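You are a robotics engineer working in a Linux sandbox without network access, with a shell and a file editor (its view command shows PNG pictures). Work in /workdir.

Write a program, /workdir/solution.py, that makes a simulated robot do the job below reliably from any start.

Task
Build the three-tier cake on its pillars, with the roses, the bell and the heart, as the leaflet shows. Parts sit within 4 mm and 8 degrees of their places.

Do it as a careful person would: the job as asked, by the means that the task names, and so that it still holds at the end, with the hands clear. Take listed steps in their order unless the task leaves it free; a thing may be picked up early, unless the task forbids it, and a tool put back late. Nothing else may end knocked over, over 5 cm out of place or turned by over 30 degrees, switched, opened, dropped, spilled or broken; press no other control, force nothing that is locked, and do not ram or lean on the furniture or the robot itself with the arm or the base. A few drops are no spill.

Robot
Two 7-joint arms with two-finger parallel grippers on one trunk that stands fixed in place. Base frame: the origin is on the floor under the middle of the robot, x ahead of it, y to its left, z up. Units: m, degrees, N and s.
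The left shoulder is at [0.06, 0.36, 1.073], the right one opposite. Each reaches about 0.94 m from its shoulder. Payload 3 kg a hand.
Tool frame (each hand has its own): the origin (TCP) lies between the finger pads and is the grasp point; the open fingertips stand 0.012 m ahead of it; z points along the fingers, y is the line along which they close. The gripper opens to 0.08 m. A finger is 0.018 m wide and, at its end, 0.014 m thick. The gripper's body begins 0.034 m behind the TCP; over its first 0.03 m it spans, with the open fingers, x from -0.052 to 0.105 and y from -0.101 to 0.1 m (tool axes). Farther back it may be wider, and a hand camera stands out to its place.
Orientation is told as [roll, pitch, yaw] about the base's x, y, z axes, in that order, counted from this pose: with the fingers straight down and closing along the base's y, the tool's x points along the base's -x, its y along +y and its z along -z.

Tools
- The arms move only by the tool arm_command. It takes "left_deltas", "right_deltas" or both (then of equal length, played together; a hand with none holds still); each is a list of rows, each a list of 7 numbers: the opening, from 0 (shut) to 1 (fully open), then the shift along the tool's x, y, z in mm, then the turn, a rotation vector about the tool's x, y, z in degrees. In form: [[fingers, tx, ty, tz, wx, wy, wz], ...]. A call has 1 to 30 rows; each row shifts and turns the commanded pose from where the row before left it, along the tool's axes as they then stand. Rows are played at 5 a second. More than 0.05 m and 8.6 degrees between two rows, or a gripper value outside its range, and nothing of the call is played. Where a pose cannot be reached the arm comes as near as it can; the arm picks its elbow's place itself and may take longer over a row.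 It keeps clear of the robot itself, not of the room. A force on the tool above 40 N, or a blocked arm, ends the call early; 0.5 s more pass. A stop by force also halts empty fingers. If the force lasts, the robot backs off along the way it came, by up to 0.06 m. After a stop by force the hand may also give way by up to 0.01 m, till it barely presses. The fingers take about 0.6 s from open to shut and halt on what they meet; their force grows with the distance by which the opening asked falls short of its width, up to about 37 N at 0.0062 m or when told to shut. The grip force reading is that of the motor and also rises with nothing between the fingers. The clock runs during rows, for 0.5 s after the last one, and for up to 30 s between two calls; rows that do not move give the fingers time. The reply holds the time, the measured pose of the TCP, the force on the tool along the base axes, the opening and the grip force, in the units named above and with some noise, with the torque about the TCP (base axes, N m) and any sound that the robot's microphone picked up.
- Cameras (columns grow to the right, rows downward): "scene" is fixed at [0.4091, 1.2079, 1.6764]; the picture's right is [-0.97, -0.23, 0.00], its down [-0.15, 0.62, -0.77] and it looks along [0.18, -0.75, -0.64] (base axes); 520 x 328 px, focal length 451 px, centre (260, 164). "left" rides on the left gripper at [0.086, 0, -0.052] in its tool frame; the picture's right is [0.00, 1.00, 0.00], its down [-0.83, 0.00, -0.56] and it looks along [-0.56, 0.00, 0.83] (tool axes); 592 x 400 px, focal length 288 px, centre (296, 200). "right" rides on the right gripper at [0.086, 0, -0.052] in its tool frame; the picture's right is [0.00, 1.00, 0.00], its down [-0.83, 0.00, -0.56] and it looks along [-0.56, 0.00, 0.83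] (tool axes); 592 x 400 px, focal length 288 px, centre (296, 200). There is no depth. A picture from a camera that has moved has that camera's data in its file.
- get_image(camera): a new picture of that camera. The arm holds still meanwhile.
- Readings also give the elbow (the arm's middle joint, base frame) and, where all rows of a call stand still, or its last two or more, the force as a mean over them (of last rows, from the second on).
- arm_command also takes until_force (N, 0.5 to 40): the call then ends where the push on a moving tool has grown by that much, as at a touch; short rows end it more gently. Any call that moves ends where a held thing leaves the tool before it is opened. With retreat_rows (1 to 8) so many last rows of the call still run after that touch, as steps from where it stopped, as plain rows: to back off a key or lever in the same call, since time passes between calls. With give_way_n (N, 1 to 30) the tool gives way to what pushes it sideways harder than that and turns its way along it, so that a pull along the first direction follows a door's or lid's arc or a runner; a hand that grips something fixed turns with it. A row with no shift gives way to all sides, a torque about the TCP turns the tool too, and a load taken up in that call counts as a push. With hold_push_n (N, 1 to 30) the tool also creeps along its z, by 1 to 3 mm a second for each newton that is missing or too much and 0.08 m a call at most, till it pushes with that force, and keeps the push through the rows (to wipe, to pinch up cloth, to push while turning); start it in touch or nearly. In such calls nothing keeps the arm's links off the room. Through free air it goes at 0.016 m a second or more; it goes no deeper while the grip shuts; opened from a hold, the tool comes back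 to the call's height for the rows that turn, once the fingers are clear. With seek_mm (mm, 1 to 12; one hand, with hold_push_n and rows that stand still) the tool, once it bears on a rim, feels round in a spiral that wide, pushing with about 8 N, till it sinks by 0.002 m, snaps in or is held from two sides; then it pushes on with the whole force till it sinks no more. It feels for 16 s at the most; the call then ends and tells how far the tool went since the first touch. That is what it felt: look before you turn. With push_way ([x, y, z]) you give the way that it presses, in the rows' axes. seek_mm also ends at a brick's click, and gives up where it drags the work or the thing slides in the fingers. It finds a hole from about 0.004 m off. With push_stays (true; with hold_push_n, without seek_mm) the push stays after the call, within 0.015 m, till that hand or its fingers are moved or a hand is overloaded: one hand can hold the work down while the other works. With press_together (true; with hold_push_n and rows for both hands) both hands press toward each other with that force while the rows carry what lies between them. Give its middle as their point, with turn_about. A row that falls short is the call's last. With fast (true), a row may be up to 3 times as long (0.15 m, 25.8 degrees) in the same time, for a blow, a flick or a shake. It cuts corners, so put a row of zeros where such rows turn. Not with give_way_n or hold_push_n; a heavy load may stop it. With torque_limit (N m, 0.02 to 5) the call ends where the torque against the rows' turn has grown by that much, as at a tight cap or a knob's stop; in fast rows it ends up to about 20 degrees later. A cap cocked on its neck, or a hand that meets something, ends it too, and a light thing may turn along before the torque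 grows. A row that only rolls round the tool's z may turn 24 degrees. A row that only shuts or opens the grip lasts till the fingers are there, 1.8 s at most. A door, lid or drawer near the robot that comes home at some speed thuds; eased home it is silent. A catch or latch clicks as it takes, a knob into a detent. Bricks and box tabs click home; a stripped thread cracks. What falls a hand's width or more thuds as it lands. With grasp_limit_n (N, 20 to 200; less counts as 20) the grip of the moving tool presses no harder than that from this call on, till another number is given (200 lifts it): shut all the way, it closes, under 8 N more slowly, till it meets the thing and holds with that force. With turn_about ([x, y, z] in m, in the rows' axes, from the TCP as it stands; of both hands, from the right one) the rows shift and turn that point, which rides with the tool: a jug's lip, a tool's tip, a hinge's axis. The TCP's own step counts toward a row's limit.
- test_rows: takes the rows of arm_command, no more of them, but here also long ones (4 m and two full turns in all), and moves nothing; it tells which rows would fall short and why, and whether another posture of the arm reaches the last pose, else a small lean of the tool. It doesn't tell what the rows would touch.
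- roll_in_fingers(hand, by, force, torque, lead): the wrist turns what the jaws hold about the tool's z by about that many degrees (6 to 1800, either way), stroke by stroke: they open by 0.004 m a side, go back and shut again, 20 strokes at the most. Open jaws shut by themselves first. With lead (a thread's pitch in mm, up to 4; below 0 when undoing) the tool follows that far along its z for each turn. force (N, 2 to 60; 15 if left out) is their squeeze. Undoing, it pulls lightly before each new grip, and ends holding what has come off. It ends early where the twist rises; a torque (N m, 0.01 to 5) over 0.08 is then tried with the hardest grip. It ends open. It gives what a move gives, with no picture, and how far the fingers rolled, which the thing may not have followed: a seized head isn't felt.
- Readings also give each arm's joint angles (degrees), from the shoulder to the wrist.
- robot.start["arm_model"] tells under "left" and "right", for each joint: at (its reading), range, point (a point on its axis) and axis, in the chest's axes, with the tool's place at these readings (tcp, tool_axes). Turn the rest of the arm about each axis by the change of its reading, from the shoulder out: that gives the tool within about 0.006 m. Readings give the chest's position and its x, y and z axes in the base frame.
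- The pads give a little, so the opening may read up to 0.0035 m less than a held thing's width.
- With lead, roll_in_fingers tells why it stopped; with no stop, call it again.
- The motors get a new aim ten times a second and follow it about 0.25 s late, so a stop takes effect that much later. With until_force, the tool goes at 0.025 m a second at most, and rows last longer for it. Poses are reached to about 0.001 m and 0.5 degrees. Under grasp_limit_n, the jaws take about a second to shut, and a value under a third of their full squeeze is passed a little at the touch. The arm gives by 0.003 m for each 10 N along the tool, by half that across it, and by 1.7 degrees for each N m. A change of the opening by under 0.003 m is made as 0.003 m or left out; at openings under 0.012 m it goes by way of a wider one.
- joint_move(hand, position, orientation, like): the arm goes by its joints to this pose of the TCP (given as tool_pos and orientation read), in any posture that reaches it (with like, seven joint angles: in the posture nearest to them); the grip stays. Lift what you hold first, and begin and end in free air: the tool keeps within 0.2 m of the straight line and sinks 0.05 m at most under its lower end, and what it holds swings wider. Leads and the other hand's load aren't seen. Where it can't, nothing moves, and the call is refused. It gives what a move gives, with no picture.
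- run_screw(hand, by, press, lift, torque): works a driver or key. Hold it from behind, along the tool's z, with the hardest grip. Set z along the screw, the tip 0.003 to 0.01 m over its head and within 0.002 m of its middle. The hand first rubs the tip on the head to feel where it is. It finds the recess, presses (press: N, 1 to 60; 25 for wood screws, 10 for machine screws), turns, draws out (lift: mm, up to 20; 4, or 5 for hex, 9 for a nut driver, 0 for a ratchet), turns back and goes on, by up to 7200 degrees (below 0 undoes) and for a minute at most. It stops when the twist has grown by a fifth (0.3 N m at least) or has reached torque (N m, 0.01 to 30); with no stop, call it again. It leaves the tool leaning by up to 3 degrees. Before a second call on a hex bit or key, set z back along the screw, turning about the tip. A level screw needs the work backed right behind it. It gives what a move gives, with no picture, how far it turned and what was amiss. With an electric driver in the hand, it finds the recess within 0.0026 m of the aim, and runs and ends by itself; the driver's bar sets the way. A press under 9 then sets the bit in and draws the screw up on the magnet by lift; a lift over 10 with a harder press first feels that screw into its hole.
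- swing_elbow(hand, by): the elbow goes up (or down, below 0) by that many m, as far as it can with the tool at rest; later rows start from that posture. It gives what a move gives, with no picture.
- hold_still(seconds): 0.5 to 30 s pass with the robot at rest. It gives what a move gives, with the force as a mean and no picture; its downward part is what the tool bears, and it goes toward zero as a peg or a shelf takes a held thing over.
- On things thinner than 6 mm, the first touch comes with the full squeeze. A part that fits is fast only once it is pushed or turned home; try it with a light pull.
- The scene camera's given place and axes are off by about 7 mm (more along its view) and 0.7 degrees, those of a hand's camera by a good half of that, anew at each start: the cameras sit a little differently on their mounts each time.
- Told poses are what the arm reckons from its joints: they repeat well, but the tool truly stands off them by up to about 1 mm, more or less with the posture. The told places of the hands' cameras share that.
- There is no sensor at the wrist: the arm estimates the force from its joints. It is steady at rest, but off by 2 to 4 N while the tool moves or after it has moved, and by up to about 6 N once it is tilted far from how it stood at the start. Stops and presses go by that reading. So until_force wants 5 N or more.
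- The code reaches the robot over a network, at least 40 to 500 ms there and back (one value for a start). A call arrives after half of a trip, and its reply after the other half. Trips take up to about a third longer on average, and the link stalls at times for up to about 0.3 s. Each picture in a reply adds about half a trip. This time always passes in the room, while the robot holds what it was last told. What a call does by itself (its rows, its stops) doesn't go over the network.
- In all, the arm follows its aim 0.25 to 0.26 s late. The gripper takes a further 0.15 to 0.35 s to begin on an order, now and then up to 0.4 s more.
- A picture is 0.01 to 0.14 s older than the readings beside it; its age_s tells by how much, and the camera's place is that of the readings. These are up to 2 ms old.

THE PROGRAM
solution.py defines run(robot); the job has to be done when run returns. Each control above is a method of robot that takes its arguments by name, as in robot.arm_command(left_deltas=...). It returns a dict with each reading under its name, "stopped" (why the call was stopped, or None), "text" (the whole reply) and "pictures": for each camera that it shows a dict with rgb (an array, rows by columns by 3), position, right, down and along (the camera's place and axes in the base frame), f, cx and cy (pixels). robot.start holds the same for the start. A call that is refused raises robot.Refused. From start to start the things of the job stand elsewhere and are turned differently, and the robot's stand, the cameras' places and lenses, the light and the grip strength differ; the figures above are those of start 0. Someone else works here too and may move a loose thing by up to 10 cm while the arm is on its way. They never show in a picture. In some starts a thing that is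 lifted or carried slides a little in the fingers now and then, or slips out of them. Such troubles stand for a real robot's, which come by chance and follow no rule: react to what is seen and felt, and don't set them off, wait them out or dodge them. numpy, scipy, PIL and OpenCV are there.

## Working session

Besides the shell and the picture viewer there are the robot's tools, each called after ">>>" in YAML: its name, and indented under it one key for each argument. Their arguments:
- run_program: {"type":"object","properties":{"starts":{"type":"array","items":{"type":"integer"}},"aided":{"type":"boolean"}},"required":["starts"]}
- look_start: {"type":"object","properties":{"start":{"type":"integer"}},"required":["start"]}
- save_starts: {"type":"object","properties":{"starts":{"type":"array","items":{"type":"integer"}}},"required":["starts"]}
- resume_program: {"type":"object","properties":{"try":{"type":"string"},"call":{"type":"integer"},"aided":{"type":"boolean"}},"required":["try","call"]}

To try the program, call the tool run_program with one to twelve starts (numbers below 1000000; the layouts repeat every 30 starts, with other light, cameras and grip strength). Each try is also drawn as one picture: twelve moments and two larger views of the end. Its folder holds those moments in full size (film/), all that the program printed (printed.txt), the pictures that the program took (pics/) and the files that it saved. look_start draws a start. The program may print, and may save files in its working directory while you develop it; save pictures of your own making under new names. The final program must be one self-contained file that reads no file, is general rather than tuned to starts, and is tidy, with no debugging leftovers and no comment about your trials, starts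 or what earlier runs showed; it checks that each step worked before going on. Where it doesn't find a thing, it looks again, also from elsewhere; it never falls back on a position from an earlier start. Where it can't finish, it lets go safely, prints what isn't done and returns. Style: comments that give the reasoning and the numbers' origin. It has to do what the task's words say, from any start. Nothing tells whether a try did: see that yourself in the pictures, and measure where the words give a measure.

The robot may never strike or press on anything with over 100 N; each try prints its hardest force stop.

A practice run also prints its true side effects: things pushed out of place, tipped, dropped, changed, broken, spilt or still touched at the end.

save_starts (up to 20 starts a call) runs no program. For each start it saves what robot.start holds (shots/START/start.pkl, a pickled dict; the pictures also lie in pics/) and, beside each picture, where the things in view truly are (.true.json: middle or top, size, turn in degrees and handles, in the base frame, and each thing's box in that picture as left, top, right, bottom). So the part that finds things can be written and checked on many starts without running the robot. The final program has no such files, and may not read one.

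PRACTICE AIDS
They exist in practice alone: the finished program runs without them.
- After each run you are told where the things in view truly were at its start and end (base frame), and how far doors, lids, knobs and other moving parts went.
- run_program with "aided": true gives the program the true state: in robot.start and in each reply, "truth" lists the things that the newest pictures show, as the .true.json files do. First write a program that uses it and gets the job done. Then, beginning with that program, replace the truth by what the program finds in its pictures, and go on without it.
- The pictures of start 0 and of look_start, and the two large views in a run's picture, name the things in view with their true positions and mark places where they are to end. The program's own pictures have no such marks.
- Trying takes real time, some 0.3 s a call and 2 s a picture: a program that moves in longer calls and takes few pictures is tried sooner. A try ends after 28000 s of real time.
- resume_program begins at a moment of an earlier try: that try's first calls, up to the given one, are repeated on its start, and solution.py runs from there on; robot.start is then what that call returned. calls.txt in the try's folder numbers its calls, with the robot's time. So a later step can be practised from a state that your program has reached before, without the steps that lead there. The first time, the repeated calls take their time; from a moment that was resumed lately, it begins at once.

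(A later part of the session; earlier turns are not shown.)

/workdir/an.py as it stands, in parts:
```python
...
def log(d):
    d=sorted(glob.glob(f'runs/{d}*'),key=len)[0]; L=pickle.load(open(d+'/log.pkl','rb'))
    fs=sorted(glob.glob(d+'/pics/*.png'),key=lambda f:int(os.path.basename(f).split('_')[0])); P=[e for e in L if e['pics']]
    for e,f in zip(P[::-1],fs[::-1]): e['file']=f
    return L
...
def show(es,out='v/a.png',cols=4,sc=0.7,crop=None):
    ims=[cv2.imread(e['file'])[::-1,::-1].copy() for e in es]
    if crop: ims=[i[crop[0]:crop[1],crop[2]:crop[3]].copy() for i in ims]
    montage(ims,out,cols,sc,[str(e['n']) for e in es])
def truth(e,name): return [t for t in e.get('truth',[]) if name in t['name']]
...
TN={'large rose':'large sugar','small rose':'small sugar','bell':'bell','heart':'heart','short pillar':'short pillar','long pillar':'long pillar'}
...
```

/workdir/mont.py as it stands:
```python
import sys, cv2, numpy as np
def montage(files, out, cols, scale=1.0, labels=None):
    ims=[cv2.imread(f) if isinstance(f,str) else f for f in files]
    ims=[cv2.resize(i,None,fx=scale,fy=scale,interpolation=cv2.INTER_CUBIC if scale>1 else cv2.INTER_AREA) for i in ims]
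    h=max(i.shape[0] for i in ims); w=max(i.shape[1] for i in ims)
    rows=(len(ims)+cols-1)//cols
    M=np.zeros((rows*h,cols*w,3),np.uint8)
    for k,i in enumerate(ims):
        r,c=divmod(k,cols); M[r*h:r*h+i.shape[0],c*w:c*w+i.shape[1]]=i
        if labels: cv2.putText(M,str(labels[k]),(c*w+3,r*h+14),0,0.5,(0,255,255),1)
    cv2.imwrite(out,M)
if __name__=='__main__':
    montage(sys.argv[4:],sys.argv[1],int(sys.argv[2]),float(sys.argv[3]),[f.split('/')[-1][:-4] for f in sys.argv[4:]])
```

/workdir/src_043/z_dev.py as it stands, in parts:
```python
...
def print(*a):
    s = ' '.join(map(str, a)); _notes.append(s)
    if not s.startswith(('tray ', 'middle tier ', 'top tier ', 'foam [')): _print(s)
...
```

```bash
cd /workdir && cat src/b_see.py
```

```text
# ---------------------------------------------------------------- seeing

class View:
    """A picture with its camera, corrected by `mount`: shift, rotation vector and focal factor."""

    def __init__(self, picture, mount):
        self.picture, self.rgb = picture, picture['rgb']
        u, _, vt = np.linalg.svd(np.array([picture[k] for k in ('right', 'down', 'along')]).T)
        self.at = np.array(picture['position']) + u @ vt @ mount[:3]
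        self.axes = u @ vt @ Rotation.from_rotvec(mount[3:6]).as_matrix()
        self.focal = picture['f'] * (1 + mount[6])
        self.middle = np.array([picture['cx'], picture['cy']]) - 0.5    # pixel centres are whole

    def pixels(self, points):
        seen = (points - self.at) @ self.axes
        return seen[..., :2] / np.maximum(seen[..., 2:], 1e-4) * self.focal + self.middle

    def shows(self, points, margin=3):
        pixels = self.pixels(points)
        return ((pixels > margin) & (pixels < np.array(self.rgb.shape[1::-1]) - margin)).all(-1)

    def to_level(self, points, z):
        """Slides points along their lines of sight to the height z."""
        sight = points - self.at
        return self.at + sight * (z - self.at[2]) / sight[..., 2:]

    def sample(self, image, points):
        where = np.moveaxis(self.pixels(points), -1, 0)[::-1]
        values = [map_coordinates(layer, where, order=1, mode='nearest') for layer in cv2.split(image)]
        return np.stack(values, -1) if image.ndim == 3 else values[0]

    def plan(self, image, place, half, cell):
        """The image as if seen from straight above, on the level square about `place`.

        Rows run along the place's x. Also gives each cell's point; unseen cells are black.
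        """
        steps = np.arange(-round(half / cell), round(half / cell) + 1) * cell
        grid = place.at + steps[:, None, None] * heading(place.yaw) \
            + steps[None, :, None] * heading(place.yaw + 90)
        pixels = np.clip(self.pixels(grid), -10, 1e4).astype(np.float32)
        return cv2.remap(image, pixels[..., 0], pixels[..., 1], cv2.INTER_LINEAR), grid

    def brightness(self):
        return self.rgb.astype(np.float32).mean(2)

    def colour(self, mark):
        """Where the picture is pink, yellow or (for None) blue, in any of the light's casts."""
        soft = cv2.GaussianBlur(self.rgb.astype(np.float32), (0, 0), 0.7)
        hue, saturation, value = cv2.split(cv2.cvtColor(soft, cv2.COLOR_RGB2HSV))
        middle, spread, least = {PINK: (345, 25, 0.25), YELLOW: (45, 22, 0.45), None: (208, 22, 0.2)}[mark]
        return ((abs(wrapped(hue - middle)) < spread) & (saturation > least) & (value > 14)).astype(np.float32)


def blobs(mask, grid, smallest, largest):
    """The centres and radii of the roundish patches in a plan's mask."""
    cell = flat(grid[1, 0] - grid[0, 0])
    count, labels, stats, _ = cv2.connectedComponentsWithStats(mask.astype(np.uint8))
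    for label in range(1, count):
        left, top, width, height, area = stats[label]
        radius = cell * np.sqrt(area / np.pi)
        if smallest < radius < largest and area > 0.45 * max(width, height) ** 2:
            box = np.s_[top:top + height, left:left + width]
            yield grid[box][labels[box] == label].mean(0), radius


def trace_rim(view, brightness, centre, radius):
    """Fits a circle to a dark patch's rim. None unless that is round, as an unhidden hole's is."""
    angles = np.radians(np.arange(0, 360, 12))
    spokes = np.c_[np.cos(angles), np.sin(angles), 0 * angles]
    pixel = np.linalg.norm(centre - view.at) / view.focal
    terms = np.c_[spokes[:, :2], np.ones(len(spokes))]
    for _ in range(3):
        band = 0.0007 + 2 * pixel
        radii = np.linspace(max(radius - band, 0.3 * radius), radius + band, 40)
        rise = np.diff(view.sample(brightness, centre + spokes[:, None] * radii[:, None]), axis=1)
        weight = np.maximum(rise, 0) ** 2 + 1e-9
        rim = weight @ (radii[1:] + radii[:-1]) / 2 / weight.sum(1)
        fit = np.linalg.lstsq(terms, rim, rcond=None)[0]
        centre, radius = centre + [fit[0], fit[1], 0], fit[2]
    if np.std(terms @ fit - rim) < 0.0001 + 0.25 * pixel and view.shows(centre + spokes * radius).all():
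        return centre, radius
    return None


def find_holes(view, around, half):
    """Rows of (x, y, z, mark, radius) for the holes in a level surface through `around`."""
    brightness = view.brightness()
    plan, grid = view.plan(brightness, Place(around, 0), half, 0.0006)
    # Closing over 17 mm fills the holes but keeps the soft, wide shadows of the hand.
    ground = cv2.morphologyEx(cv2.GaussianBlur(plan, (0, 0), 1), cv2.MORPH_CLOSE, np.ones((29, 29)))
    holes = []
    for centre, radius in blobs((plan < 0.7 * ground) & (ground > 45), grid, 0.0015, 0.008):
        rim = trace_rim(view, brightness, centre, radius)
        if rim and 0.002 < rim[1] < 0.007:
            holes.append((*rim[0], SMALL if rim[1] < 0.0042 else LARGE, rim[1]))
    return np.array(holes).reshape(-1, 5)


def find_roses(view, around, half):
    """Rows like those of find_holes for the heads of roses whose tips are at the height of `around`."""
    roses = []
    for mark, part in ((PINK, LARGE_ROSE), (YELLOW, SMALL_ROSE)):
        plan, grid = view.plan(view.colour(mark), Place(around + UP * ROSE_MIDDLE[mark], 0), half, 0.0008)
        solid = cv2.morphologyEx((plan > 0.5).astype(np.uint8), cv2.MORPH_CLOSE, np.ones((5, 5)))
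        for centre, radius in blobs(solid, grid, 0.42 * part.width, 0.68 * part.width):
            if view.shows(Place(centre, 0).points(radius * np.r_[np.eye(2), -np.eye(2)]), 0).all():
                roses.append((*centre, mark, radius))
    return np.array(roses).reshape(-1, 5)


Match = namedtuple('Match', 'place seen known error')


def matches(marks, pattern, z, slack):
    """Every way to lay the pattern on two or more of the marks, those with the most marks first."""
    seen, known = marks[:, 0] + 1j * marks[:, 1], pattern[:, 0] + 1j * pattern[:, 1]
    alike = marks[:, 3, None] == pattern[:, 2]
    spans = known[None] - known[:, None]
    found = {}
    for i, j in combinations(range(len(seen)), 2):
        span = seen[j] - seen[i]
        fitting = np.outer(alike[i], alike[j]) & (abs(abs(spans) - abs(span)) < slack) & (spans != 0)
        for a, b in np.argwhere(fitting):
            laid = (known - (known[a] + known[b]) / 2) * np.exp(1j * np.angle(span / spans[a, b]))
            pairs = np.argwhere(alike & (abs(laid + (seen[i] + seen[j]) / 2 - seen[:, None]) < slack))
            found[pairs.tobytes()] = pairs.T
    result = []
    for which, whose in found.values():
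        p, q = seen[which], known[whose]
        turn = np.exp(1j * np.angle(np.vdot(q - q.mean(), p - p.mean())))
        centre = p.mean() - turn * q.mean()
        place = Place([centre.real, centre.imag, z], np.angle(turn, deg=True))
        result.append(Match(place, marks[which, :3], pattern[whose], np.std(centre + turn * q - p)))
    return sorted(result, key=lambda match: (-len(match.seen), match.error))


def match_tier(view, pattern, near, half, least, roses=False, doubt=0.0):
    """The tier's marks in a view; its height may be off by `doubt`. The marks repeat every
    90 degrees: takes the turn nearest to that of `near`."""
    marks = find_holes(view, near.at, half)
    if roses:
        marks = np.vstack([marks, find_roses(view, near.at - UP * LARGE_ROSE.depth, half)])
    found = []
    for rise in np.arange(-doubt, doubt + 0.001, 0.006):
        raised = np.c_[view.to_level(marks[:, :3], marks[:, 2:3] + rise), marks[:, 3:]]
        for match in matches(raised, pattern, near.at[2] + rise, 0.004):
            match.place.yaw = near.yaw + wrapped(match.place.yaw - near.yaw)
            if len(match.seen) >= least and abs(match.place.yaw - near.yaw) <= 45:
                found.append(match)
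    # Two marks fit in more than one way; then the nearest place is the right one.
    return min(found, key=lambda match: (-len(match.seen), match.error + 0.01 * flat(match.place.at - near.at)),
               default=None)


def tier_in_space(view, match):
    """The place of a tier's top and its upward axis, from the perspective of its holes alone."""
    pixels = view.pixels(match.seen)

    def misfit(guess):
        axes = Rotation.from_euler('zxy', guess[3:], degrees=True).as_matrix()
        points = guess[:3] / 1000 + match.known[:, :2] @ axes[:, :2].T
        return np.r_[(view.pixels(points) - pixels).ravel(), 0.03 * guess[4:]]    # near level

    fit = least_squares(misfit, np.r_[match.place.at * 1000, match.place.yaw, 0, 0]).x
    return Place(fit[:3] / 1000, fit[3]), Rotation.from_euler('zxy', fit[3:], degrees=True).apply(UP)


def calibrate(sightings, bottom):
    """The camera's mount and the bottom tier's place that explain the holes in all views best."""
    def misfit(guess):
        place = Place(guess[7:10], np.degrees(guess[10]))
        errors = [(View(view.picture, guess[:7]).pixels(place.points(match.known))
                   - view.pixels(match.seen)).ravel() for view, match in sightings]
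        # A hand's camera is told to sit within about 4 mm and 0.4 degrees; 0.4 px is the noise.
        return np.concatenate(errors + [0.4 * guess[:7] / ([0.004] * 3 + [0.007] * 3 + [0.005])])

    fit = least_squares(misfit, np.r_[np.zeros(7), bottom.at, np.radians(bottom.yaw)], x_scale=0.01)
    return fit.x[:7], Place(fit.x[7:10], np.degrees(fit.x[10])), np.sqrt(np.mean(fit.fun ** 2))


def match_foam(view, near, half):
    """The foam's place from its roses and empty holes, or None."""
    marks = np.vstack([find_holes(view, near.at, half), find_roses(view, near.at - UP * FOAM_DEPTH, half)])
    blue = view.colour(None)
    # The marks lie on an even grid, so a match may be off by a row or a column. The right one has
    # blue just inside the foam's outline and none well outside it.
    square = np.array([(x, y) for x in np.linspace(-1, 1, 9) for y in np.linspace(-1, 1, 9)])
    square = square[abs(square).max(1) == 1]
    best, found = 0, None
    for match in matches(marks, FOAM_MARKS, near.at[2], 0.0035)[:40]:
        inside, outside = (match.place.points(square * (FOAM_HALF + rim)) for rim in (-0.012, 0.03))
        agree = view.sample(blue, inside)[view.shows(inside)].sum() \
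            - view.sample(blue, outside)[view.shows(outside)].sum()
        if len(match.seen) >= 5 and agree >= 8 and len(match.seen) + agree > best:
            best, found = len(match.seen) + agree, match
    return found


def foam_has_moved(view, foam, around):
    """Whether the marks about a point are plainly not where they were."""
    marks = np.vstack([find_holes(view, around, 0.12), find_roses(view, around - UP * FOAM_DEPTH, 0.12)])
    gaps = np.linalg.norm(marks[:, None, :2] - foam.points(SLOTS)[:, :2], axis=2)
    return len(marks) > 1 and np.median(gaps.min(1)) > 0.005


def find_tip(view, near, hole, aside):
    """How far a stem's tip is above `near` and, by `aside` at most, beside it; zero if that isn't plain."""
    cell, side = 0.0003, np.cross(UP, near - view.at) / flat(near - view.at)
    grid = near + cell * (np.arange(-100, 65)[:, None, None] * UP + np.arange(-40, 41)[:, None] * side)
    face = np.log(view.sample(view.rgb + 10.0, grid))
    # White on cream differs more in hue than in brightness.
    face = cv2.GaussianBlur(3 * face - 2 * face.mean(2, keepdims=True), (0, 0), 1.3)
    slope = np.stack(np.gradient(face, axis=(0, 1)), -1)
    outline = np.array(TIP_OUTLINE[hole]) / cell
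    rows, columns = np.mgrid[15:120, 40 - round(aside / cell):41 + round(aside / cell)]    # 25 mm down, 6 up
    score = 1.0
    for way in (1, -1):
        for start, end in zip(outline * [1, way], outline[1:] * [1, way]):
            along = (end - start) / np.linalg.norm(end - start)
            edge = np.linalg.norm(slope @ [along[1], -along[0]], axis=2) - np.linalg.norm(slope @ along, axis=2)
            edge = np.sqrt(np.clip(edge, 0, 0.1))
            steps = np.linspace(start, end, 12).round().astype(int)
            score = score * np.mean([edge[rows + i, columns + j] for i, j in steps], 0) ** 0.5
    score[rows > 108] *= 0.6    # a part slides down far more readily than up
    best = np.argmax(score)
    # A thin stem is plain even when faint; a white pillar is easily mistaken for its own shadow.
    return (grid[rows.flat[best], columns.flat[best]] - near) * (score.max() > (0.028 if hole == SMALL else 0.06))


# A part that lies somewhere: the middle of its head, the way its stem points, and how plain it is.
Fallen = namedtuple('Fallen', 'head stem score')


def in_most_views(scores):
    """A part may be hidden in one view, and a chance pattern fits only one."""
    return np.tensordot([0.25, 0.5, 0.25], np.sort(scores, axis=0)[-3:], 1)


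def contrast(first, second):
    return np.minimum(np.linalg.norm(first - second, axis=-1), 0.6)


def outline_score(part, view, tints, heads, stems, band):
    """For each guess at a part's pose, how much the picture changes across its outline: on both
    sides of the stem, on both sides of the head, and at the tip. The stem itself is evenly white."""
    heights, radii = OUTLINE[part.name].T
    axis = heads[:, None] + (heights[4] - np.r_[heights, 0])[:, None] * stems[:, None]
    sight = unit(heads - view.at)
    side = unit(np.cross(stems, UP if part is HEART else sight))    # the heart lies flat
    sides = np.array([side, -side])[:, :, None]
    inner = view.sample(tints, axis[:, :6] + sides * np.maximum(radii - band - 0.0005, 0)[:, None])
    edges = contrast(inner, view.sample(tints, axis[:, :6] + sides * (radii + band)[:, None]))
    beyond = view.sample(tints, axis[:, 6] + (band + 0.001) * unit(np.cross(sight, np.cross(stems, sight))))
    stem = inner[:, :, :3].mean((0, 2))
    uneven = np.linalg.norm(inner[:, :, :3] - stem[:, None], axis=-1).mean((0, 2))
    signs = [*edges[:, :, :3].mean(2) - uneven, *edges[:, :, 3:].mean(2), contrast(beyond, inner[:, :, 0].mean(0))]
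    white = np.clip(1.5 - np.ptp(stem, axis=1), 0.2, 1)
    return np.exp(np.log(np.maximum(signs, 0.01)).mean(0)) * white * view.shows(heads)


def head_score(part, view, tints, spots):
    """How likely the part's head is at each spot: by its colour, or as a patch unlike its surroundings."""
    if part.name in COLOUR:
        return view.sample(cv2.GaussianBlur(view.colour(COLOUR[part.name]), (0, 0), 4), spots) * view.shows(spots)
    ring = (OUTLINE[part.name][4, 1] + 0.006) * np.array([view.axes @ heading(a) for a in range(0, 360, 45)])
    middle = view.sample(cv2.GaussianBlur(tints, (0, 0), 2), spots)
    around = contrast(view.sample(tints, spots[:, None] + ring), middle[:, None])
    return np.sort(around, axis=1)[:, 1:6].mean(1) * view.shows(spots)


def find_fallen(part, views, floor):
    """The pose of a part lying over one of the `floor` points that fits three or more views best."""
    pictures = []
    for view in views:
        tints = np.log(cv2.GaussianBlur(view.rgb.astype(np.float32), (0, 0), 0.6) + 10)
        pictures.append((view, 2.5 * tints - 1.5 * tints.mean(2, keepdims=True)))
    rest = 0.004 if part is HEART else OUTLINE[part.name][4, 1] - 0.001
    spots = np.vstack([floor + UP * (rest + more) for more in (0, 0.005, 0.011)])    # it may be propped up
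    likely = in_most_views([head_score(part, *picture, spots) for picture in pictures])
    spots = spots[np.argsort(-likely)[:500 if part.name in COLOUR else 1500]]
    # The long parts lie nearly level; a rose or the bell may rest with its stem at any slope.
    slopes, count = ((-15, 0, 15), 36) if part.top > 0.06 else (range(-30, 91, 15), 24)
    stems = np.array([spin('z', yaw) @ spin('y', -slope)[:, 0] for slope in slopes
                      for yaw in np.arange(0, 360, 360 / int(count * np.cos(np.radians(slope)) + 1))])
    heads, stems = np.repeat(spots, len(stems), 0), np.tile(stems, (len(spots), 1))
    # The best guesses are scattered again, each time less, and judged by a narrower band.
    random = np.random.default_rng(0)
    for band, keep, scatter in ((0.0035, 300, 1), (0.003, 100, 0.7), (0.0022, 40, 0.5), (0.0015, 20, 0.3),
                                (0.0015, 20, 0.15), (0.0015, 1, 0)):
        score = in_most_views([outline_score(part, *picture, heads, stems, band) for picture in pictures])
        best = np.repeat(np.argsort(-score)[:keep], 60)
        heads = heads[best] + random.normal(0, 0.002 * scatter, (len(best), 3))
        stems = unit(stems[best] + random.normal(0, 0.1 * scatter, (len(best), 3)))
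    return Fallen(heads[0], stems[0], score.max())


def find_table_edge(view, near):
    """The x of the table's front edge, where the grey top gives way to the dark floor, or None."""
    plan, grid = view.plan(view.brightness(), Place(near, 0), 0.12, 0.001)
    strip = plan[:, 80:160]
    level = np.log(np.median(strip, axis=1) + 1)
    seen = (strip > 0).all(1)
    drops = [(np.median(level[i + 4:i + 24]) - np.median(level[i - 24:i - 4]), i)
             for i in range(24, len(level) - 24) if seen[i - 24:i + 24].all()]
    if not drops or max(drops)[0] < 0.35:
        return None
    rows = np.array([i for drop, i in drops if drop > 0.8 * max(drops)[0]])
    return grid[rows[np.argmax(level[rows + 1] - level[rows - 1])], 0, 0]


def find_tray(view, near, reach, turn):
    """The tray's place within `reach` and `turn` of `near`, by the bright line of its rim, or None."""
    brightness = np.log(view.brightness() + 10)

    def best(around, yaw, reach, cell):
        plan, grid = view.plan(brightness, Place(around, yaw), TRAY_HALF[0] + reach + 0.01, cell)
        middle, spread = len(plan) // 2, round(reach / cell)
        sides = np.round((TRAY_HALF - 0.0013) / cell).astype(int)    # the wall is 2.6 mm thick
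        score = []
        for axis in (0, 1):
            image = plan if axis == 0 else plan.T
            # A line that is brighter than what lies 4 mm to both sides of it.
            beside = np.maximum(*(np.roll(image, way * round(0.004 / cell), 0) for way in (1, -1)))
            line = cv2.blur(np.clip(image - beside, 0, 0.3), (2 * sides[1 - axis] - round(0.02 / cell) | 1, 1))
            for way in (1, -1):
                side = np.roll(line, way * sides[axis], 0)[(slice(middle - spread, middle + spread + 1),) * 2]
                score.append(side if axis == 0 else side.T)
        total = np.sqrt(np.maximum(score, 0)).mean(0) ** 2    # four faint sides beat one bright one
        i, j = np.unravel_index(np.argmax(total), total.shape)
        return total[i, j], yaw, grid[middle - spread + i, middle - spread + j]

    def search(around, yaws, reach, cell):
        return max((best(around, yaw, reach, cell) for yaw in yaws), key=lambda found: found[0])

    _, yaw, centre = search(near.at, near.yaw + np.arange(-turn, turn + 0.1, 1.0), reach, 0.002)
    score, yaw, centre = search(centre, yaw + np.arange(-1.2, 1.3, 0.2), 0.004, 0.001)
    return Place(centre, yaw) if score > 0.04 else None
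```

```bash
cd /workdir && cat src/x_fall.py src/z_dev.py build.py an.py ed.py; ls runs | tail -5
```

```text
# ======== practice: let parts fall on purpose during the real job ========
_insert = Job.insert
def _dropping(self, part, tip, hole, turn, lean, in_foam=False):
    left = self.left
    if not hasattr(self, 'rng'): self.rng = np.random.default_rng(int(self.foam_home.at[0] * 1e3) + _SEED); self.dropped = set()
    key = (part.name, tuple(hole))
    if in_foam or key in self.dropped or (len(part.slots) > 1 and self.rng.random() > _SHARE):
        return _insert(self, part, tip, hole, turn, lean, in_foam)
    self.dropped.add(key)
    axes = upright(self.cake.yaw + turn, lean)
    rows = left.rows(self.way_over(self.cake(*hole, HOVER) - axes @ tip, axes), 0.04)
    k = int(self.rng.integers(1, len(rows) - 2))
    for r in rows[k:]: r[0] = min(1, (part.width + 0.02) / 0.08)
    left.play(rows[:k + 3])
    raise Slipped('DROP ' + part.name)
Job.insert = _dropping
_sf = Job.sight_fallen
def _sight(self, part, around, half, yaws):
    f = _sf(self, part, around, half, yaws); self.fallen = np.r_[f.head, f.stem, f.score]
    _notes.append(f'   sight {half} {f.score:.2f} {f.head.round(3)} tilt {90 + np.degrees(np.arcsin(f.stem[2])):.0f}'); return f
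Job.sight_fallen = _sight
_pu = Job.pick_up
def _pick(self, part, fallen):
    print(f'  {fallen.score:.2f} z{fallen.head[2]:.3f} t{90 + np.degrees(np.arcsin(fallen.stem[2])):.0f}')
    r = _pu(self, part, fallen); print(f'  pick w{self.left.width}/{r[0].width} {r[0].handy} {r[2].round(1)}'); return r
Job.pick_up = _pick
_sp = Job.set_part
def _set(self, part, slot, hole, turn=0):
    try: _sp(self, part, slot, hole, turn)
    except Trouble as t:
        print('FAILED', t); self.give_up()
        if part.hole == LARGE: self.short = True
Job.set_part = _set
_st = Job.steps
def _xsteps(self):
    def guard(name, f):
        def g():
            if 'tier' in name and getattr(self, 'short', False): raise Trouble('pillar missing')
            f()
        return name, g
    return [guard(*x) for x in _st(self)[:10]]
Job.steps = _xsteps
_SEED = 0; _SHARE = 0.4


# ======== development hooks ========
import pickle as _pk, sys as _sys, traceback as _tb
_run = run
_print = print; _notes = []
def print(*a):
    s = ' '.join(map(str, a)); _notes.append(s)
    if not s.startswith(('tray ', 'middle tier ', 'top tier ', 'foam [')): _print(s)
class _Spy:
    def __init__(s, robot):
        s._r = robot; s.start = robot.start; s.Refused = robot.Refused; s.log = []; s.n = 0; s.job = None
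    def __getattr__(s, name):
        f = getattr(s._r, name)
        def call(**kw):
            s.n += 1
            fr = _sys._getframe(1); st = []
            while fr and fr.f_code.co_name != 'run':
                if fr.f_code.co_name not in ('<lambda>', 'play', 'call'): st.append(f'{fr.f_code.co_name}')
                fr = fr.f_back
            rep = f(**kw); j = s.job
            e = {k: v for k, v in rep.items() if k != 'pictures'}
            e.update(n=s.n, call=name, stack=st, kw=kw, pics={c: {k: v for k, v in p.items() if k != 'rgb'} for c, p in rep.get('pictures', {}).items()})
            if j:
                e['state'] = {k: ((v.at, v.yaw) if isinstance(v, Place) else v) for k, v in vars(j).items() if isinstance(v, (Place, float, np.ndarray, str, int))}
                e['hand'] = (j.left.at, j.left.axes, j.left.width)
                fr = _sys._getframe(1); e['loc'] = {}
                while fr and fr.f_code.co_name != 'run':
                    if 'cradle' in fr.f_locals: c = fr.f_locals['cradle']; e['cradle'] = (tuple(c.hold), c.aims)
                    for k in ('part', 'slot', 'hole', 'tier', 'lean'):
                        if k in fr.f_locals and k not in e['loc']:
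                            v = fr.f_locals[k]; e['loc'][k] = v.name if hasattr(v, 'name') else v
                    fr = fr.f_back
            s.log.append(e)
            if rep.get('stopped') and 'feel' not in st and 'enter' not in st: print(' ', s.n, st[1:3], e.get('loc', {}).get('part', ''), rep['stopped'][:70], np.round(rep.get('left_force', 0)))
            return rep
        return call
_init = Job.__init__
def _newinit(s, robot):
    _init(s, robot); robot.job = s
Job.__init__ = _newinit
_steps = Job.steps
def _newsteps(s):
    steps = _steps(s)
    if _RESUME:
        for k, v in _RESUME[1].items(): setattr(s, k, Place(*v) if isinstance(v, tuple) else v)
        s.holes = BOTTOM_HOLES if s.holes[0, 0] > 0.03 else MIDDLE_HOLES
        s.left.opening = min(s.left.width, 0.08); s.left.first_posture = [6, 7, 5, 120, 0, 53, 11]; s.right.first_posture = [6, -20, 7, 137, 3, 62, 11]
        steps = steps[_RESUME[0]:]
    def wrap(name, f):
        def g():
            s.step = name
            f()
        return name, g
    return [wrap(*x) for x in steps[:_LAST]]
Job.steps = _newsteps
def run(robot):
    spy = _Spy(robot)
    try: _run(spy)
    except Exception: print(_tb.format_exc()[-900:])
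    open('notes.txt', 'w').write('\n'.join(_notes))
    _pk.dump(spy.log, open('log.pkl', 'wb')); print('calls', spy.n)
"""build.py [final | last=N | resume=DIR:stepindex]"""
import sys,pickle,numpy as np
a=dict(x.split('=') if '=' in x else (x,1) for x in sys.argv[1:])
s=''.join(open(f'src/{n}.py').read() for n in ('a_base','b_see','c_move','d_job'))
open('core.py','w').write(s)
if 'x' in a: s+=open(f"src/x_{a['x']}.py").read()
if 'final' not in a:
    res=None
    if 'resume' in a:
        d,k=a['resume'].split(':'); k=int(k); log=pickle.load(open(f'runs/{d}/log.pkl','rb'))
        names=list(dict.fromkeys(e['state']['step'] for e in log))
        i=[e['state']['step'] for e in log].index(names[k]); res=(k+int(a.get('off',0)),log[i]['state']); print('resume at call',log[i]['n']-1,names[k])
    s+=f"\nfrom numpy import array\n_RESUME={res!r}\n_LAST={a.get('last')}\n"+open('src/z_dev.py').read()
open('solution.py','w').write(s); compile(s,'s','exec')
import pickle,glob,os,cv2,numpy as np
from core import *
from mont import montage
np.set_printoptions(precision=4,suppress=True,linewidth=170)
def log(d):
    d=sorted(glob.glob(f'runs/{d}*'),key=len)[0]; L=pickle.load(open(d+'/log.pkl','rb'))
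    fs=sorted(glob.glob(d+'/pics/*.png'),key=lambda f:int(os.path.basename(f).split('_')[0])); P=[e for e in L if e['pics']]
    for e,f in zip(P[::-1],fs[::-1]): e['file']=f
    return L
def view(e):
    c=list(e['pics'])[0]; return View(dict(e['pics'][c],rgb=cv2.imread(e['file'])[...,::-1].copy()),e['state']['mount'])
def pics(L,*keys): return [e for e in L if e['pics'] and all(k in e['stack'] for k in keys)]
def show(es,out='v/a.png',cols=4,sc=0.7,crop=None):
    ims=[cv2.imread(e['file'])[::-1,::-1].copy() for e in es]
    if crop: ims=[i[crop[0]:crop[1],crop[2]:crop[3]].copy() for i in ims]
    montage(ims,out,cols,sc,[str(e['n']) for e in es])
def truth(e,name): return [t for t in e.get('truth',[]) if name in t['name']]
def pose(e,h): return np.array(e[h+'_tool_pos']),Rotation.from_euler('xyz',e[h+'_orientation'],degrees=True).as_matrix()@FINGERS_DOWN
def cradle_report(d,name):
    L=log(d)
    for e,f in zip(L,L[1:]):
        if 'cradle' in e and 'cradle' in f and e['stack'][0]=='go' and e['loc']['tier'].startswith(name) and truth(e,name+' cake'):
            t=truth(e,name+' cake')[0]; aims=f['cradle'][3]; o=''
            for h,a in zip(('left','right'),aims):
                p,R=pose(e,h); o+=f" {h[0]} {((p-a[0])*1000).round(1)} {np.degrees(Rotation.from_matrix(a[1].T@R).magnitude()):.1f} F{np.round(e[h+'_force']).astype(int)}"
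            tier=MIDDLE if name=='middle' else TOP; rim=np.sqrt(tier.plate**2-tier.opening**2/4); a=aims[0]; z=a[1][:,2]*[1,1,0]; z/=np.linalg.norm(z)
            c=a[0]+a[1]@[0.009,0,0.012-tier.under+f['cradle'][2]]+rim*z+UP*(tier.height/2-FEET)
            print(e['n'],((t['centre']-c)*1000).round().astype(int),t['yaw'],t['tilt'],o,'j6',round(e['right_joint angles'][5]),(e['stopped'] or '')[:30])
TN={'large rose':'large sugar','small rose':'small sugar','bell':'bell','heart':'heart','short pillar':'short pillar','long pillar':'long pillar'}
def held(e):
    p,R,w=e['hand']; part=[q for q in PARTS if q.name==e['loc']['part']][0]
    t=min(truth(e,TN[part.name]),key=lambda t:np.linalg.norm(t['centre']-p),default=None)
    if t is None or np.linalg.norm(t['centre']-p)>0.05: return None
    d=(t['centre']-(p-UP*(part.grip-part.top/2)))*1000; yaw=np.degrees(np.arctan2(-R[0,1],R[1,1]))
    return (spin('z',-yaw)@d).round().astype(int).tolist(),t['tilt']
A,B,C,D,Z=[f'/workdir/src/{n}.py' for n in ('a_base','b_see','c_move','d_job','z_dev')]
def sub(f,a,b):
    s=open(f).read(); assert s.count(a)==1,(s.count(a),a); open(f,'w').write(s.replace(a,b))
def between(f,a,b,new):
    s=open(f).read(); assert s.count(a)==1,(s.count(a),a); i=s.index(a); j=s.index(b,i+1) if b else len(s); open(f,'w').write(s[:i]+new+s[j:])
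045_start0
046_start0
046_start1
046_start3
046_start7
```

```bash
cd /workdir && for s in 0 1 3 7; do echo "== $s"; cut -c1-150 runs/046_start$s/notes.txt; echo; done
```

```text
== 0
It is looked for: DROP bell.
   sight 0.15 0.41 [0.722 0.23  0.823] tilt 111
   sight 0.02 0.40 [0.725 0.232 0.82 ] tilt 113
  0.40 z0.820 t113
  pick w0.0226/0.026 True [-0.9  0.  -0.4]
It is looked for: DROP large rose.
   sight 0.15 0.53 [0.58  0.112 0.75 ] tilt 175
   sight 0.02 0.56 [0.583 0.113 0.75 ] tilt 172
  0.56 z0.750 t172
  pick w0.0041/0.005 False [-0.1  0.  -1. ]
   sight 0.15 0.54 [0.572 0.119 0.75 ] tilt 174
   sight 0.02 0.55 [0.574 0.116 0.75 ] tilt 175
  0.55 z0.750 t175
  168 ['pinch', 'pick_up'] large rose stopped in row 1 (left hand): the held thing left the tool; the comman [ 0.  1. -2.]
  pick w0.0041/0.005 False [-0.1 -0.  -1. ]
   sight 0.15 0.52 [0.571 0.122 0.753] tilt 177
   sight 0.02 0.55 [0.574 0.126 0.75 ] tilt 172
  0.55 z0.750 t172
  pick w0.0041/0.005 False [-0.1  0.  -1. ]
   sight 0.15 0.55 [0.573 0.122 0.753] tilt 177
   sight 0.02 0.55 [0.574 0.126 0.75 ] tilt 172
  0.55 z0.750 t172
  pick w0.0044/0.005 False [-0.1 -0.  -1. ]
FAILED the large rose could not be turned the right way
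It is looked for: DROP large rose.
   sight 0.15 0.50 [0.563 0.129 0.75 ] tilt 159
   sight 0.02 0.56 [0.563 0.121 0.753] tilt 177
  0.56 z0.753 t177
  pick w0.0292/0.03 False [-0. -0. -1.]
   sight 0.15 0.57 [0.534 0.081 0.759] tilt 100
   sight 0.02 0.57 [0.534 0.081 0.76 ] tilt 98
  0.57 z0.760 t98
  pick w0.0292/0.03 True [-1.  -0.  -0.1]
  375 ['set_part', '_set'] long pillar stopped in row 7 (left hand): the held thing left the tool; the comman [-1.  1. -1.]
The long pillar has slipped at the lift and is taken again.
It is looked for: DROP long pillar.
   sight 0.15 0.29 [0.676 0.072 0.761] tilt 81
   sight 0.15 0.29 [0.701 0.075 0.757] tilt 82
   sight 0.15 0.25 [0.595 0.133 0.749] tilt 80
   sight 0.15 0.43 [ 0.951 -0.02   0.753] tilt 85
   sight 0.02 0.44 [ 0.956 -0.023  0.749] tilt 90
  0.44 z0.749 t90
FAILED the fingers can not get at the long pillar where it lies
Stopped: pillar missing. Not done: the middle tier, the small roses, the short pillars, the top tier, the heart

== 1
It is looked for: DROP bell.
   sight 0.15 0.34 [0.663 0.109 0.771] tilt 43
   sight 0.02 0.35 [0.67  0.095 0.76 ] tilt 67
   sight 0.15 0.42 [ 0.635 -0.011  0.768] tilt 137
   sight 0.02 0.36 [ 0.627 -0.012  0.784] tilt 160
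   sight 0.15 0.33 [0.661 0.116 0.763] tilt 73
   sight 0.02 0.35 [0.667 0.097 0.76 ] tilt 70
   sight 0.15 0.41 [0.942 0.084 0.753] tilt 109
   sight 0.02 0.44 [0.95  0.068 0.749] tilt 101
It is looked for: the bell is not in its slot.
   sight 0.15 0.44 [0.669 0.095 0.77 ] tilt 59
   sight 0.02 0.36 [0.662 0.111 0.768] tilt 83
   sight 0.15 0.42 [ 0.634 -0.012  0.769] tilt 138
   sight 0.02 0.36 [ 0.626 -0.011  0.788] tilt 165
   sight 0.15 0.32 [0.641 0.243 0.755] tilt 99
   sight 0.15 0.36 [0.688 0.1   0.773] tilt 172
   sight 0.02 0.38 [0.699 0.081 0.772] tilt 57
It is looked for: the bell is not in its slot.
   sight 0.15 0.42 [0.689 0.084 0.754] tilt 81
   sight 0.02 0.38 [0.71  0.087 0.752] tilt 85
   sight 0.15 0.42 [ 0.634 -0.012  0.77 ] tilt 138
   sight 0.02 0.37 [ 0.627 -0.012  0.785] tilt 163
   sight 0.15 0.31 [0.639 0.235 0.754] tilt 94
   sight 0.15 0.42 [0.938 0.085 0.756] tilt 100
   sight 0.02 0.44 [0.945 0.085 0.748] tilt 118
  0.44 z0.748 t118
FAILED the fingers can not get at the bell where it lies
It is looked for: DROP long pillar.
   sight 0.15 0.41 [0.774 0.221 0.821] tilt 78
   sight 0.02 0.48 [0.778 0.235 0.821] tilt 87
  0.48 z0.821 t87
  pick w0.0187/0.0196 True [1.  0.3 0. ]
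FAILED the left arm did not swing to [ 0.52  -0.028  1.018]
It is looked for: DROP long pillar.
   sight 0.15 0.36 [0.758 0.248 0.815] tilt 104
   sight 0.02 0.36 [0.753 0.242 0.823] tilt 84
   sight 0.15 0.24 [ 0.639 -0.199  0.779] tilt 109
   sight 0.15 0.33 [0.758 0.245 0.812] tilt 109
   sight 0.15 0.24 [0.727 0.087 0.755] tilt 83
It is looked for: the long pillar is not in its slot.
   sight 0.15 0.20 [0.709 0.021 0.784] tilt 89
   sight 0.15 0.23 [ 0.637 -0.197  0.783] tilt 106
   sight 0.15 0.32 [0.792 0.197 0.824] tilt 91
   sight 0.15 0.39 [0.943 0.065 0.757] tilt 91
   sight 0.02 0.40 [0.948 0.067 0.751] tilt 92
  0.40 z0.751 t92
FAILED the fingers can not get at the long pillar where it lies
Stopped: pillar missing. Not done: the middle tier, the small roses, the short pillars, the top tier, the heart

== 3
It is looked for: DROP bell.
   sight 0.15 0.39 [0.738 0.179 0.822] tilt 111
   sight 0.02 0.42 [0.739 0.177 0.821] tilt 120
  0.42 z0.821 t120
  pick w0.0246/0.026 True [-0.9  0.  -0.5]
It is looked for: DROP large rose.
   sight 0.15 0.55 [0.605 0.148 0.75 ] tilt 169
   sight 0.02 0.55 [0.605 0.143 0.752] tilt 177
  0.55 z0.752 t177
  pick w0.0043/0.005 False [-0.1 -0.  -1. ]
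   sight 0.15 0.52 [0.57  0.125 0.751] tilt 172
   sight 0.02 0.56 [0.57  0.123 0.754] tilt 178
  0.56 z0.754 t178
  pick w0.0042/0.005 False [ 0. -0. -1.]
   sight 0.15 0.55 [0.57  0.122 0.754] tilt 176
   sight 0.02 0.56 [0.57  0.12  0.753] tilt 179
  0.56 z0.753 t179
  pick w0.0049/0.03 False [ 0. -0. -1.]
   sight 0.15 0.54 [0.571 0.121 0.755] tilt 175
   sight 0.02 0.56 [0.569 0.121 0.754] tilt 176
  0.56 z0.754 t176
  pick w0.0293/0.03 False [-0.1  0.  -1. ]
FAILED the large rose could not be turned the right way
It is looked for: DROP long pillar.
   sight 0.15 0.46 [0.718 0.098 0.766] tilt 91
   sight 0.02 0.48 [0.72  0.096 0.763] tilt 93
  0.48 z0.763 t93
  pick w0.0087/0.01 False [-1.  -0.  -0.1]
   sight 0.15 0.57 [0.544 0.128 0.751] tilt 90
   sight 0.02 0.57 [0.543 0.128 0.751] tilt 90
  0.57 z0.751 t90
It is looked for: the long pillar was not taken up.
   sight 0.15 0.57 [0.544 0.129 0.753] tilt 88
   sight 0.02 0.57 [0.544 0.129 0.752] tilt 89
  0.57 z0.752 t89
It is looked for: the long pillar was not taken up.
   sight 0.15 0.58 [0.556 0.126 0.754] tilt 87
   sight 0.02 0.56 [0.556 0.126 0.752] tilt 89
  0.56 z0.752 t89
It is looked for: the long pillar was not taken up.
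   sight 0.15 0.58 [0.528 0.135 0.755] tilt 86
   sight 0.02 0.57 [0.529 0.134 0.752] tilt 89
  0.57 z0.752 t89
  pick w0.0187/0.0196 True [ 1. -0.  0.]
It is looked for: DROP small rose.
   sight 0.15 0.58 [0.781 0.163 0.908] tilt 84
   sight 0.02 0.57 [0.777 0.164 0.912] tilt 74
  0.57 z0.912 t74
  pick w0.0218/0.022 True [-1.  -0.   0.3]
It is looked for: DROP heart.
   sight 0.15 0.55 [0.767 0.076 0.763] tilt 103
   sight 0.02 0.58 [0.768 0.077 0.762] tilt 106
  0.58 z0.762 t106
  pick w0.0043/0.005 False [ 0.9  0.2 -0.3]
   sight 0.15 0.59 [0.561 0.142 0.745] tilt 98
   sight 0.02 0.59 [0.559 0.141 0.745] tilt 97
  0.59 z0.745 t97
  pick w0.0038/0.005 False [ 1.   0.  -0.1]
   sight 0.15 0.59 [0.555 0.138 0.746] tilt 95
   sight 0.02 0.58 [0.553 0.138 0.745] tilt 95
  0.58 z0.745 t95
  pick w0.038/0.0396 True [-0.9 -0.3 -0.3]
The cake is built.

== 7
It is looked for: DROP bell.
   sight 0.15 0.54 [ 0.534 -0.036  0.774] tilt 119
   sight 0.02 0.53 [ 0.534 -0.036  0.774] tilt 119
  0.53 z0.774 t119
It is looked for: the bell was not taken up.
   sight 0.15 0.53 [ 0.538 -0.037  0.772] tilt 104
   sight 0.02 0.53 [ 0.537 -0.037  0.772] tilt 101
  0.53 z0.772 t101
  pick w0.0038/0.005 False [-1.   0.  -0.2]
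   sight 0.15 0.54 [0.565 0.139 0.752] tilt 104
   sight 0.02 0.54 [0.565 0.139 0.752] tilt 104
  0.54 z0.752 t104
  pick w0.0241/0.026 True [ 1.   0.  -0.2]
It is looked for: the bell has slipped out.
   sight 0.15 0.55 [ 0.517 -0.049  0.772] tilt 103
   sight 0.02 0.53 [ 0.517 -0.049  0.772] tilt 102
  0.53 z0.772 t102
  pick w0.0259/0.026 False [ 0.8 -0.5 -0.2]
   sight 0.15 0.53 [0.565 0.143 0.752] tilt 103
   sight 0.02 0.55 [0.565 0.144 0.752] tilt 107
  0.55 z0.752 t107
  pick w0.0241/0.026 True [ 1.   0.  -0.1]
It is looked for: DROP long pillar.
   sight 0.15 0.52 [0.902 0.247 0.747] tilt 93
   sight 0.02 0.58 [0.898 0.245 0.75 ] tilt 92
  0.58 z0.750 t92
FAILED the fingers can not get at the long pillar where it lies
It is looked for: DROP long pillar.
   sight 0.15 0.27 [0.771 0.106 0.765] tilt 72
   sight 0.15 0.22 [ 0.648 -0.135  0.785] tilt 95
   sight 0.15 0.30 [0.756 0.28  0.821] tilt 103
   sight 0.15 0.40 [0.895 0.221 0.752] tilt 78
   sight 0.02 0.56 [0.897 0.246 0.753] tilt 91
It is looked for: DROP long pillar.
   sight 0.15 0.55 [ 0.666 -0.023  0.772] tilt 91
   sight 0.02 0.56 [ 0.665 -0.021  0.771] tilt 92
  0.56 z0.771 t92
  pick w0.0091/0.01 False [-0.7 -0.7 -0. ]
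   sight 0.15 0.56 [0.588 0.163 0.752] tilt 90
   sight 0.02 0.57 [0.587 0.164 0.753] tilt 89
  0.57 z0.753 t89
  pick w0.0185/0.0196 True [ 1.   0.  -0.2]
  498 ['set_part', '_set'] long pillar stopped in row 7 (left hand): the held thing left the tool; the comman [1. 2. 2.]
The long pillar has slipped at the lift and is taken again.
Stopped: pillar missing. Not done: the middle tier, the small roses, the short pillars, the top tier, the heart
```

```bash
cd /workdir && cat > t50.py <<'E'
from an import *
import sys
for s in sys.argv[2:]:
    L=log(f'{sys.argv[1]}_start{s}'); print('==',s,'cake',L[-1]['state']['cake'][0].round(3),'foam',L[-1]['state']['foam'][0].round(3),round(L[-1]['state']['foam'][1]))
    last=None
    for e,f in zip(L,L[1:]):
        if e['pics'] and 'sight_fallen' in e['stack'] and 'fallen' in f['state'] and (last is None or not np.allclose(last,f['state']['fallen'])):
            last=f['state']['fallen']; name=e['loc']['part']
            ts=[t for g in L[max(0,e['n']-9):e['n']] for t in truth(g,TN[name]) if t['tilt']>20]
            t=min(ts,key=lambda t:np.linalg.norm(t['centre']-last[:3]),default=None)
            print(e['n'],name,last[:3].round(3),f'{last[6]:.2f}', t and (np.round(t['centre'],3),t['tilt']))
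E
python3 t50.py 046 0 1 7 2>&1 | cut -c1-130 | awk 'NR%1==0' | grep -v "large rose" | head -70
```

```text
== 0 cake [0.715 0.183 0.806] foam [ 0.609 -0.075  0.759] 1
52 bell [0.722 0.23  0.823] 0.41 None
60 bell [0.725 0.232 0.82 ] 0.40 None
413 long pillar [0.676 0.072 0.761] 0.29 None
419 long pillar [0.701 0.075 0.757] 0.29 None
425 long pillar [0.595 0.133 0.749] 0.25 None
431 long pillar [ 0.951 -0.02   0.753] 0.43 None
439 long pillar [ 0.956 -0.023  0.749] 0.44 None
== 1 cake [0.739 0.194 0.807] foam [ 0.585 -0.114  0.761] 9
52 bell [0.663 0.109 0.771] 0.34 None
60 bell [0.67  0.095 0.76 ] 0.35 None
66 bell [ 0.635 -0.011  0.768] 0.42 None
74 bell [ 0.627 -0.012  0.784] 0.36 None
80 bell [0.661 0.116 0.763] 0.33 None
88 bell [0.667 0.097 0.76 ] 0.35 None
94 bell [0.942 0.084 0.753] 0.41 None
102 bell [0.95  0.068 0.749] 0.44 None
142 bell [0.669 0.095 0.77 ] 0.44 None
150 bell [0.662 0.111 0.768] 0.36 None
156 bell [ 0.634 -0.012  0.769] 0.42 None
164 bell [ 0.626 -0.011  0.788] 0.36 None
170 bell [0.641 0.243 0.755] 0.32 None
176 bell [0.688 0.1   0.773] 0.36 None
184 bell [0.699 0.081 0.772] 0.38 None
224 bell [0.689 0.084 0.754] 0.42 None
232 bell [0.71  0.087 0.752] 0.38 None
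238 bell [ 0.634 -0.012  0.77 ] 0.42 None
246 bell [ 0.627 -0.012  0.785] 0.37 None
252 bell [0.639 0.235 0.754] 0.31 None
258 bell [0.938 0.085 0.756] 0.42 None
266 bell [0.945 0.085 0.748] 0.44 None
358 long pillar [0.774 0.221 0.821] 0.41 (array([0.773, 0.211, 0.817]), 90)
366 long pillar [0.778 0.235 0.821] 0.48 (array([0.773, 0.211, 0.817]), 90)
425 long pillar [0.758 0.248 0.815] 0.36 (array([0.736, 0.246, 0.817]), 90)
433 long pillar [0.753 0.242 0.823] 0.36 (array([0.736, 0.246, 0.817]), 90)
439 long pillar [ 0.639 -0.199  0.779] 0.24 (array([0.736, 0.246, 0.817]), 90)
445 long pillar [0.758 0.245 0.812] 0.33 (array([0.736, 0.246, 0.817]), 90)
451 long pillar [0.727 0.087 0.755] 0.24 (array([0.736, 0.246, 0.817]), 90)
492 long pillar [0.709 0.021 0.784] 0.20 (array([0.736, 0.246, 0.817]), 90)
498 long pillar [ 0.637 -0.197  0.783] 0.23 (array([0.736, 0.246, 0.817]), 90)
504 long pillar [0.792 0.197 0.824] 0.32 (array([0.736, 0.246, 0.817]), 90)
510 long pillar [0.943 0.065 0.757] 0.39 (array([0.736, 0.246, 0.817]), 90)
518 long pillar [0.948 0.067 0.751] 0.40 (array([0.736, 0.246, 0.817]), 90)
== 7 cake [0.727 0.2   0.807] foam [ 0.579 -0.1    0.761] 4
54 bell [ 0.534 -0.036  0.774] 0.54 None
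62 bell [ 0.534 -0.036  0.774] 0.53 None
75 bell [ 0.538 -0.037  0.772] 0.53 None
83 bell [ 0.537 -0.037  0.772] 0.53 None
101 bell [0.565 0.139 0.752] 0.54 None
109 bell [0.565 0.139 0.752] 0.54 None
140 bell [ 0.517 -0.049  0.772] 0.55 None
148 bell [ 0.517 -0.049  0.772] 0.53 None
164 bell [0.565 0.143 0.752] 0.53 None
172 bell [0.565 0.144 0.752] 0.55 None
312 long pillar [0.902 0.247 0.747] 0.52 (array([0.901, 0.224, 0.75 ]), 90)
320 long pillar [0.898 0.245 0.75 ] 0.58 (array([0.901, 0.224, 0.75 ]), 90)
339 long pillar [0.771 0.106 0.765] 0.27 (array([0.901, 0.224, 0.75 ]), 90)
345 long pillar [ 0.648 -0.135  0.785] 0.22 (array([0.901, 0.224, 0.75 ]), 90)
351 long pillar [0.756 0.28  0.821] 0.30 (array([0.901, 0.224, 0.75 ]), 90)
357 long pillar [0.895 0.221 0.752] 0.40 (array([0.901, 0.224, 0.75 ]), 90)
365 long pillar [0.897 0.246 0.753] 0.56 (array([0.901, 0.224, 0.75 ]), 90)
424 long pillar [ 0.666 -0.023  0.772] 0.55 (array([0.901, 0.224, 0.75 ]), 90)
432 long pillar [ 0.665 -0.021  0.771] 0.56 (array([0.901, 0.224, 0.75 ]), 90)
450 long pillar [0.588 0.163 0.752] 0.56 (array([0.901, 0.224, 0.75 ]), 90)
458 long pillar [0.587 0.164 0.753] 0.57 (array([0.901, 0.224, 0.75 ]), 90)
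```

```bash
cd /workdir && cat > t51.py <<'E'
from an import *
L0=log('046_start0');L1=log('046_start1')
def near(L,n): return min([e for e in L if e['pics']],key=lambda e:abs(e['n']-n))
es=[near(L0,409),near(L0,427),near(L0,433),near(L1,48),near(L1,62),near(L1,96)]
show(es,cols=3,sc=0.8)
E
python3 t51.py
```

```text
(no output)
```

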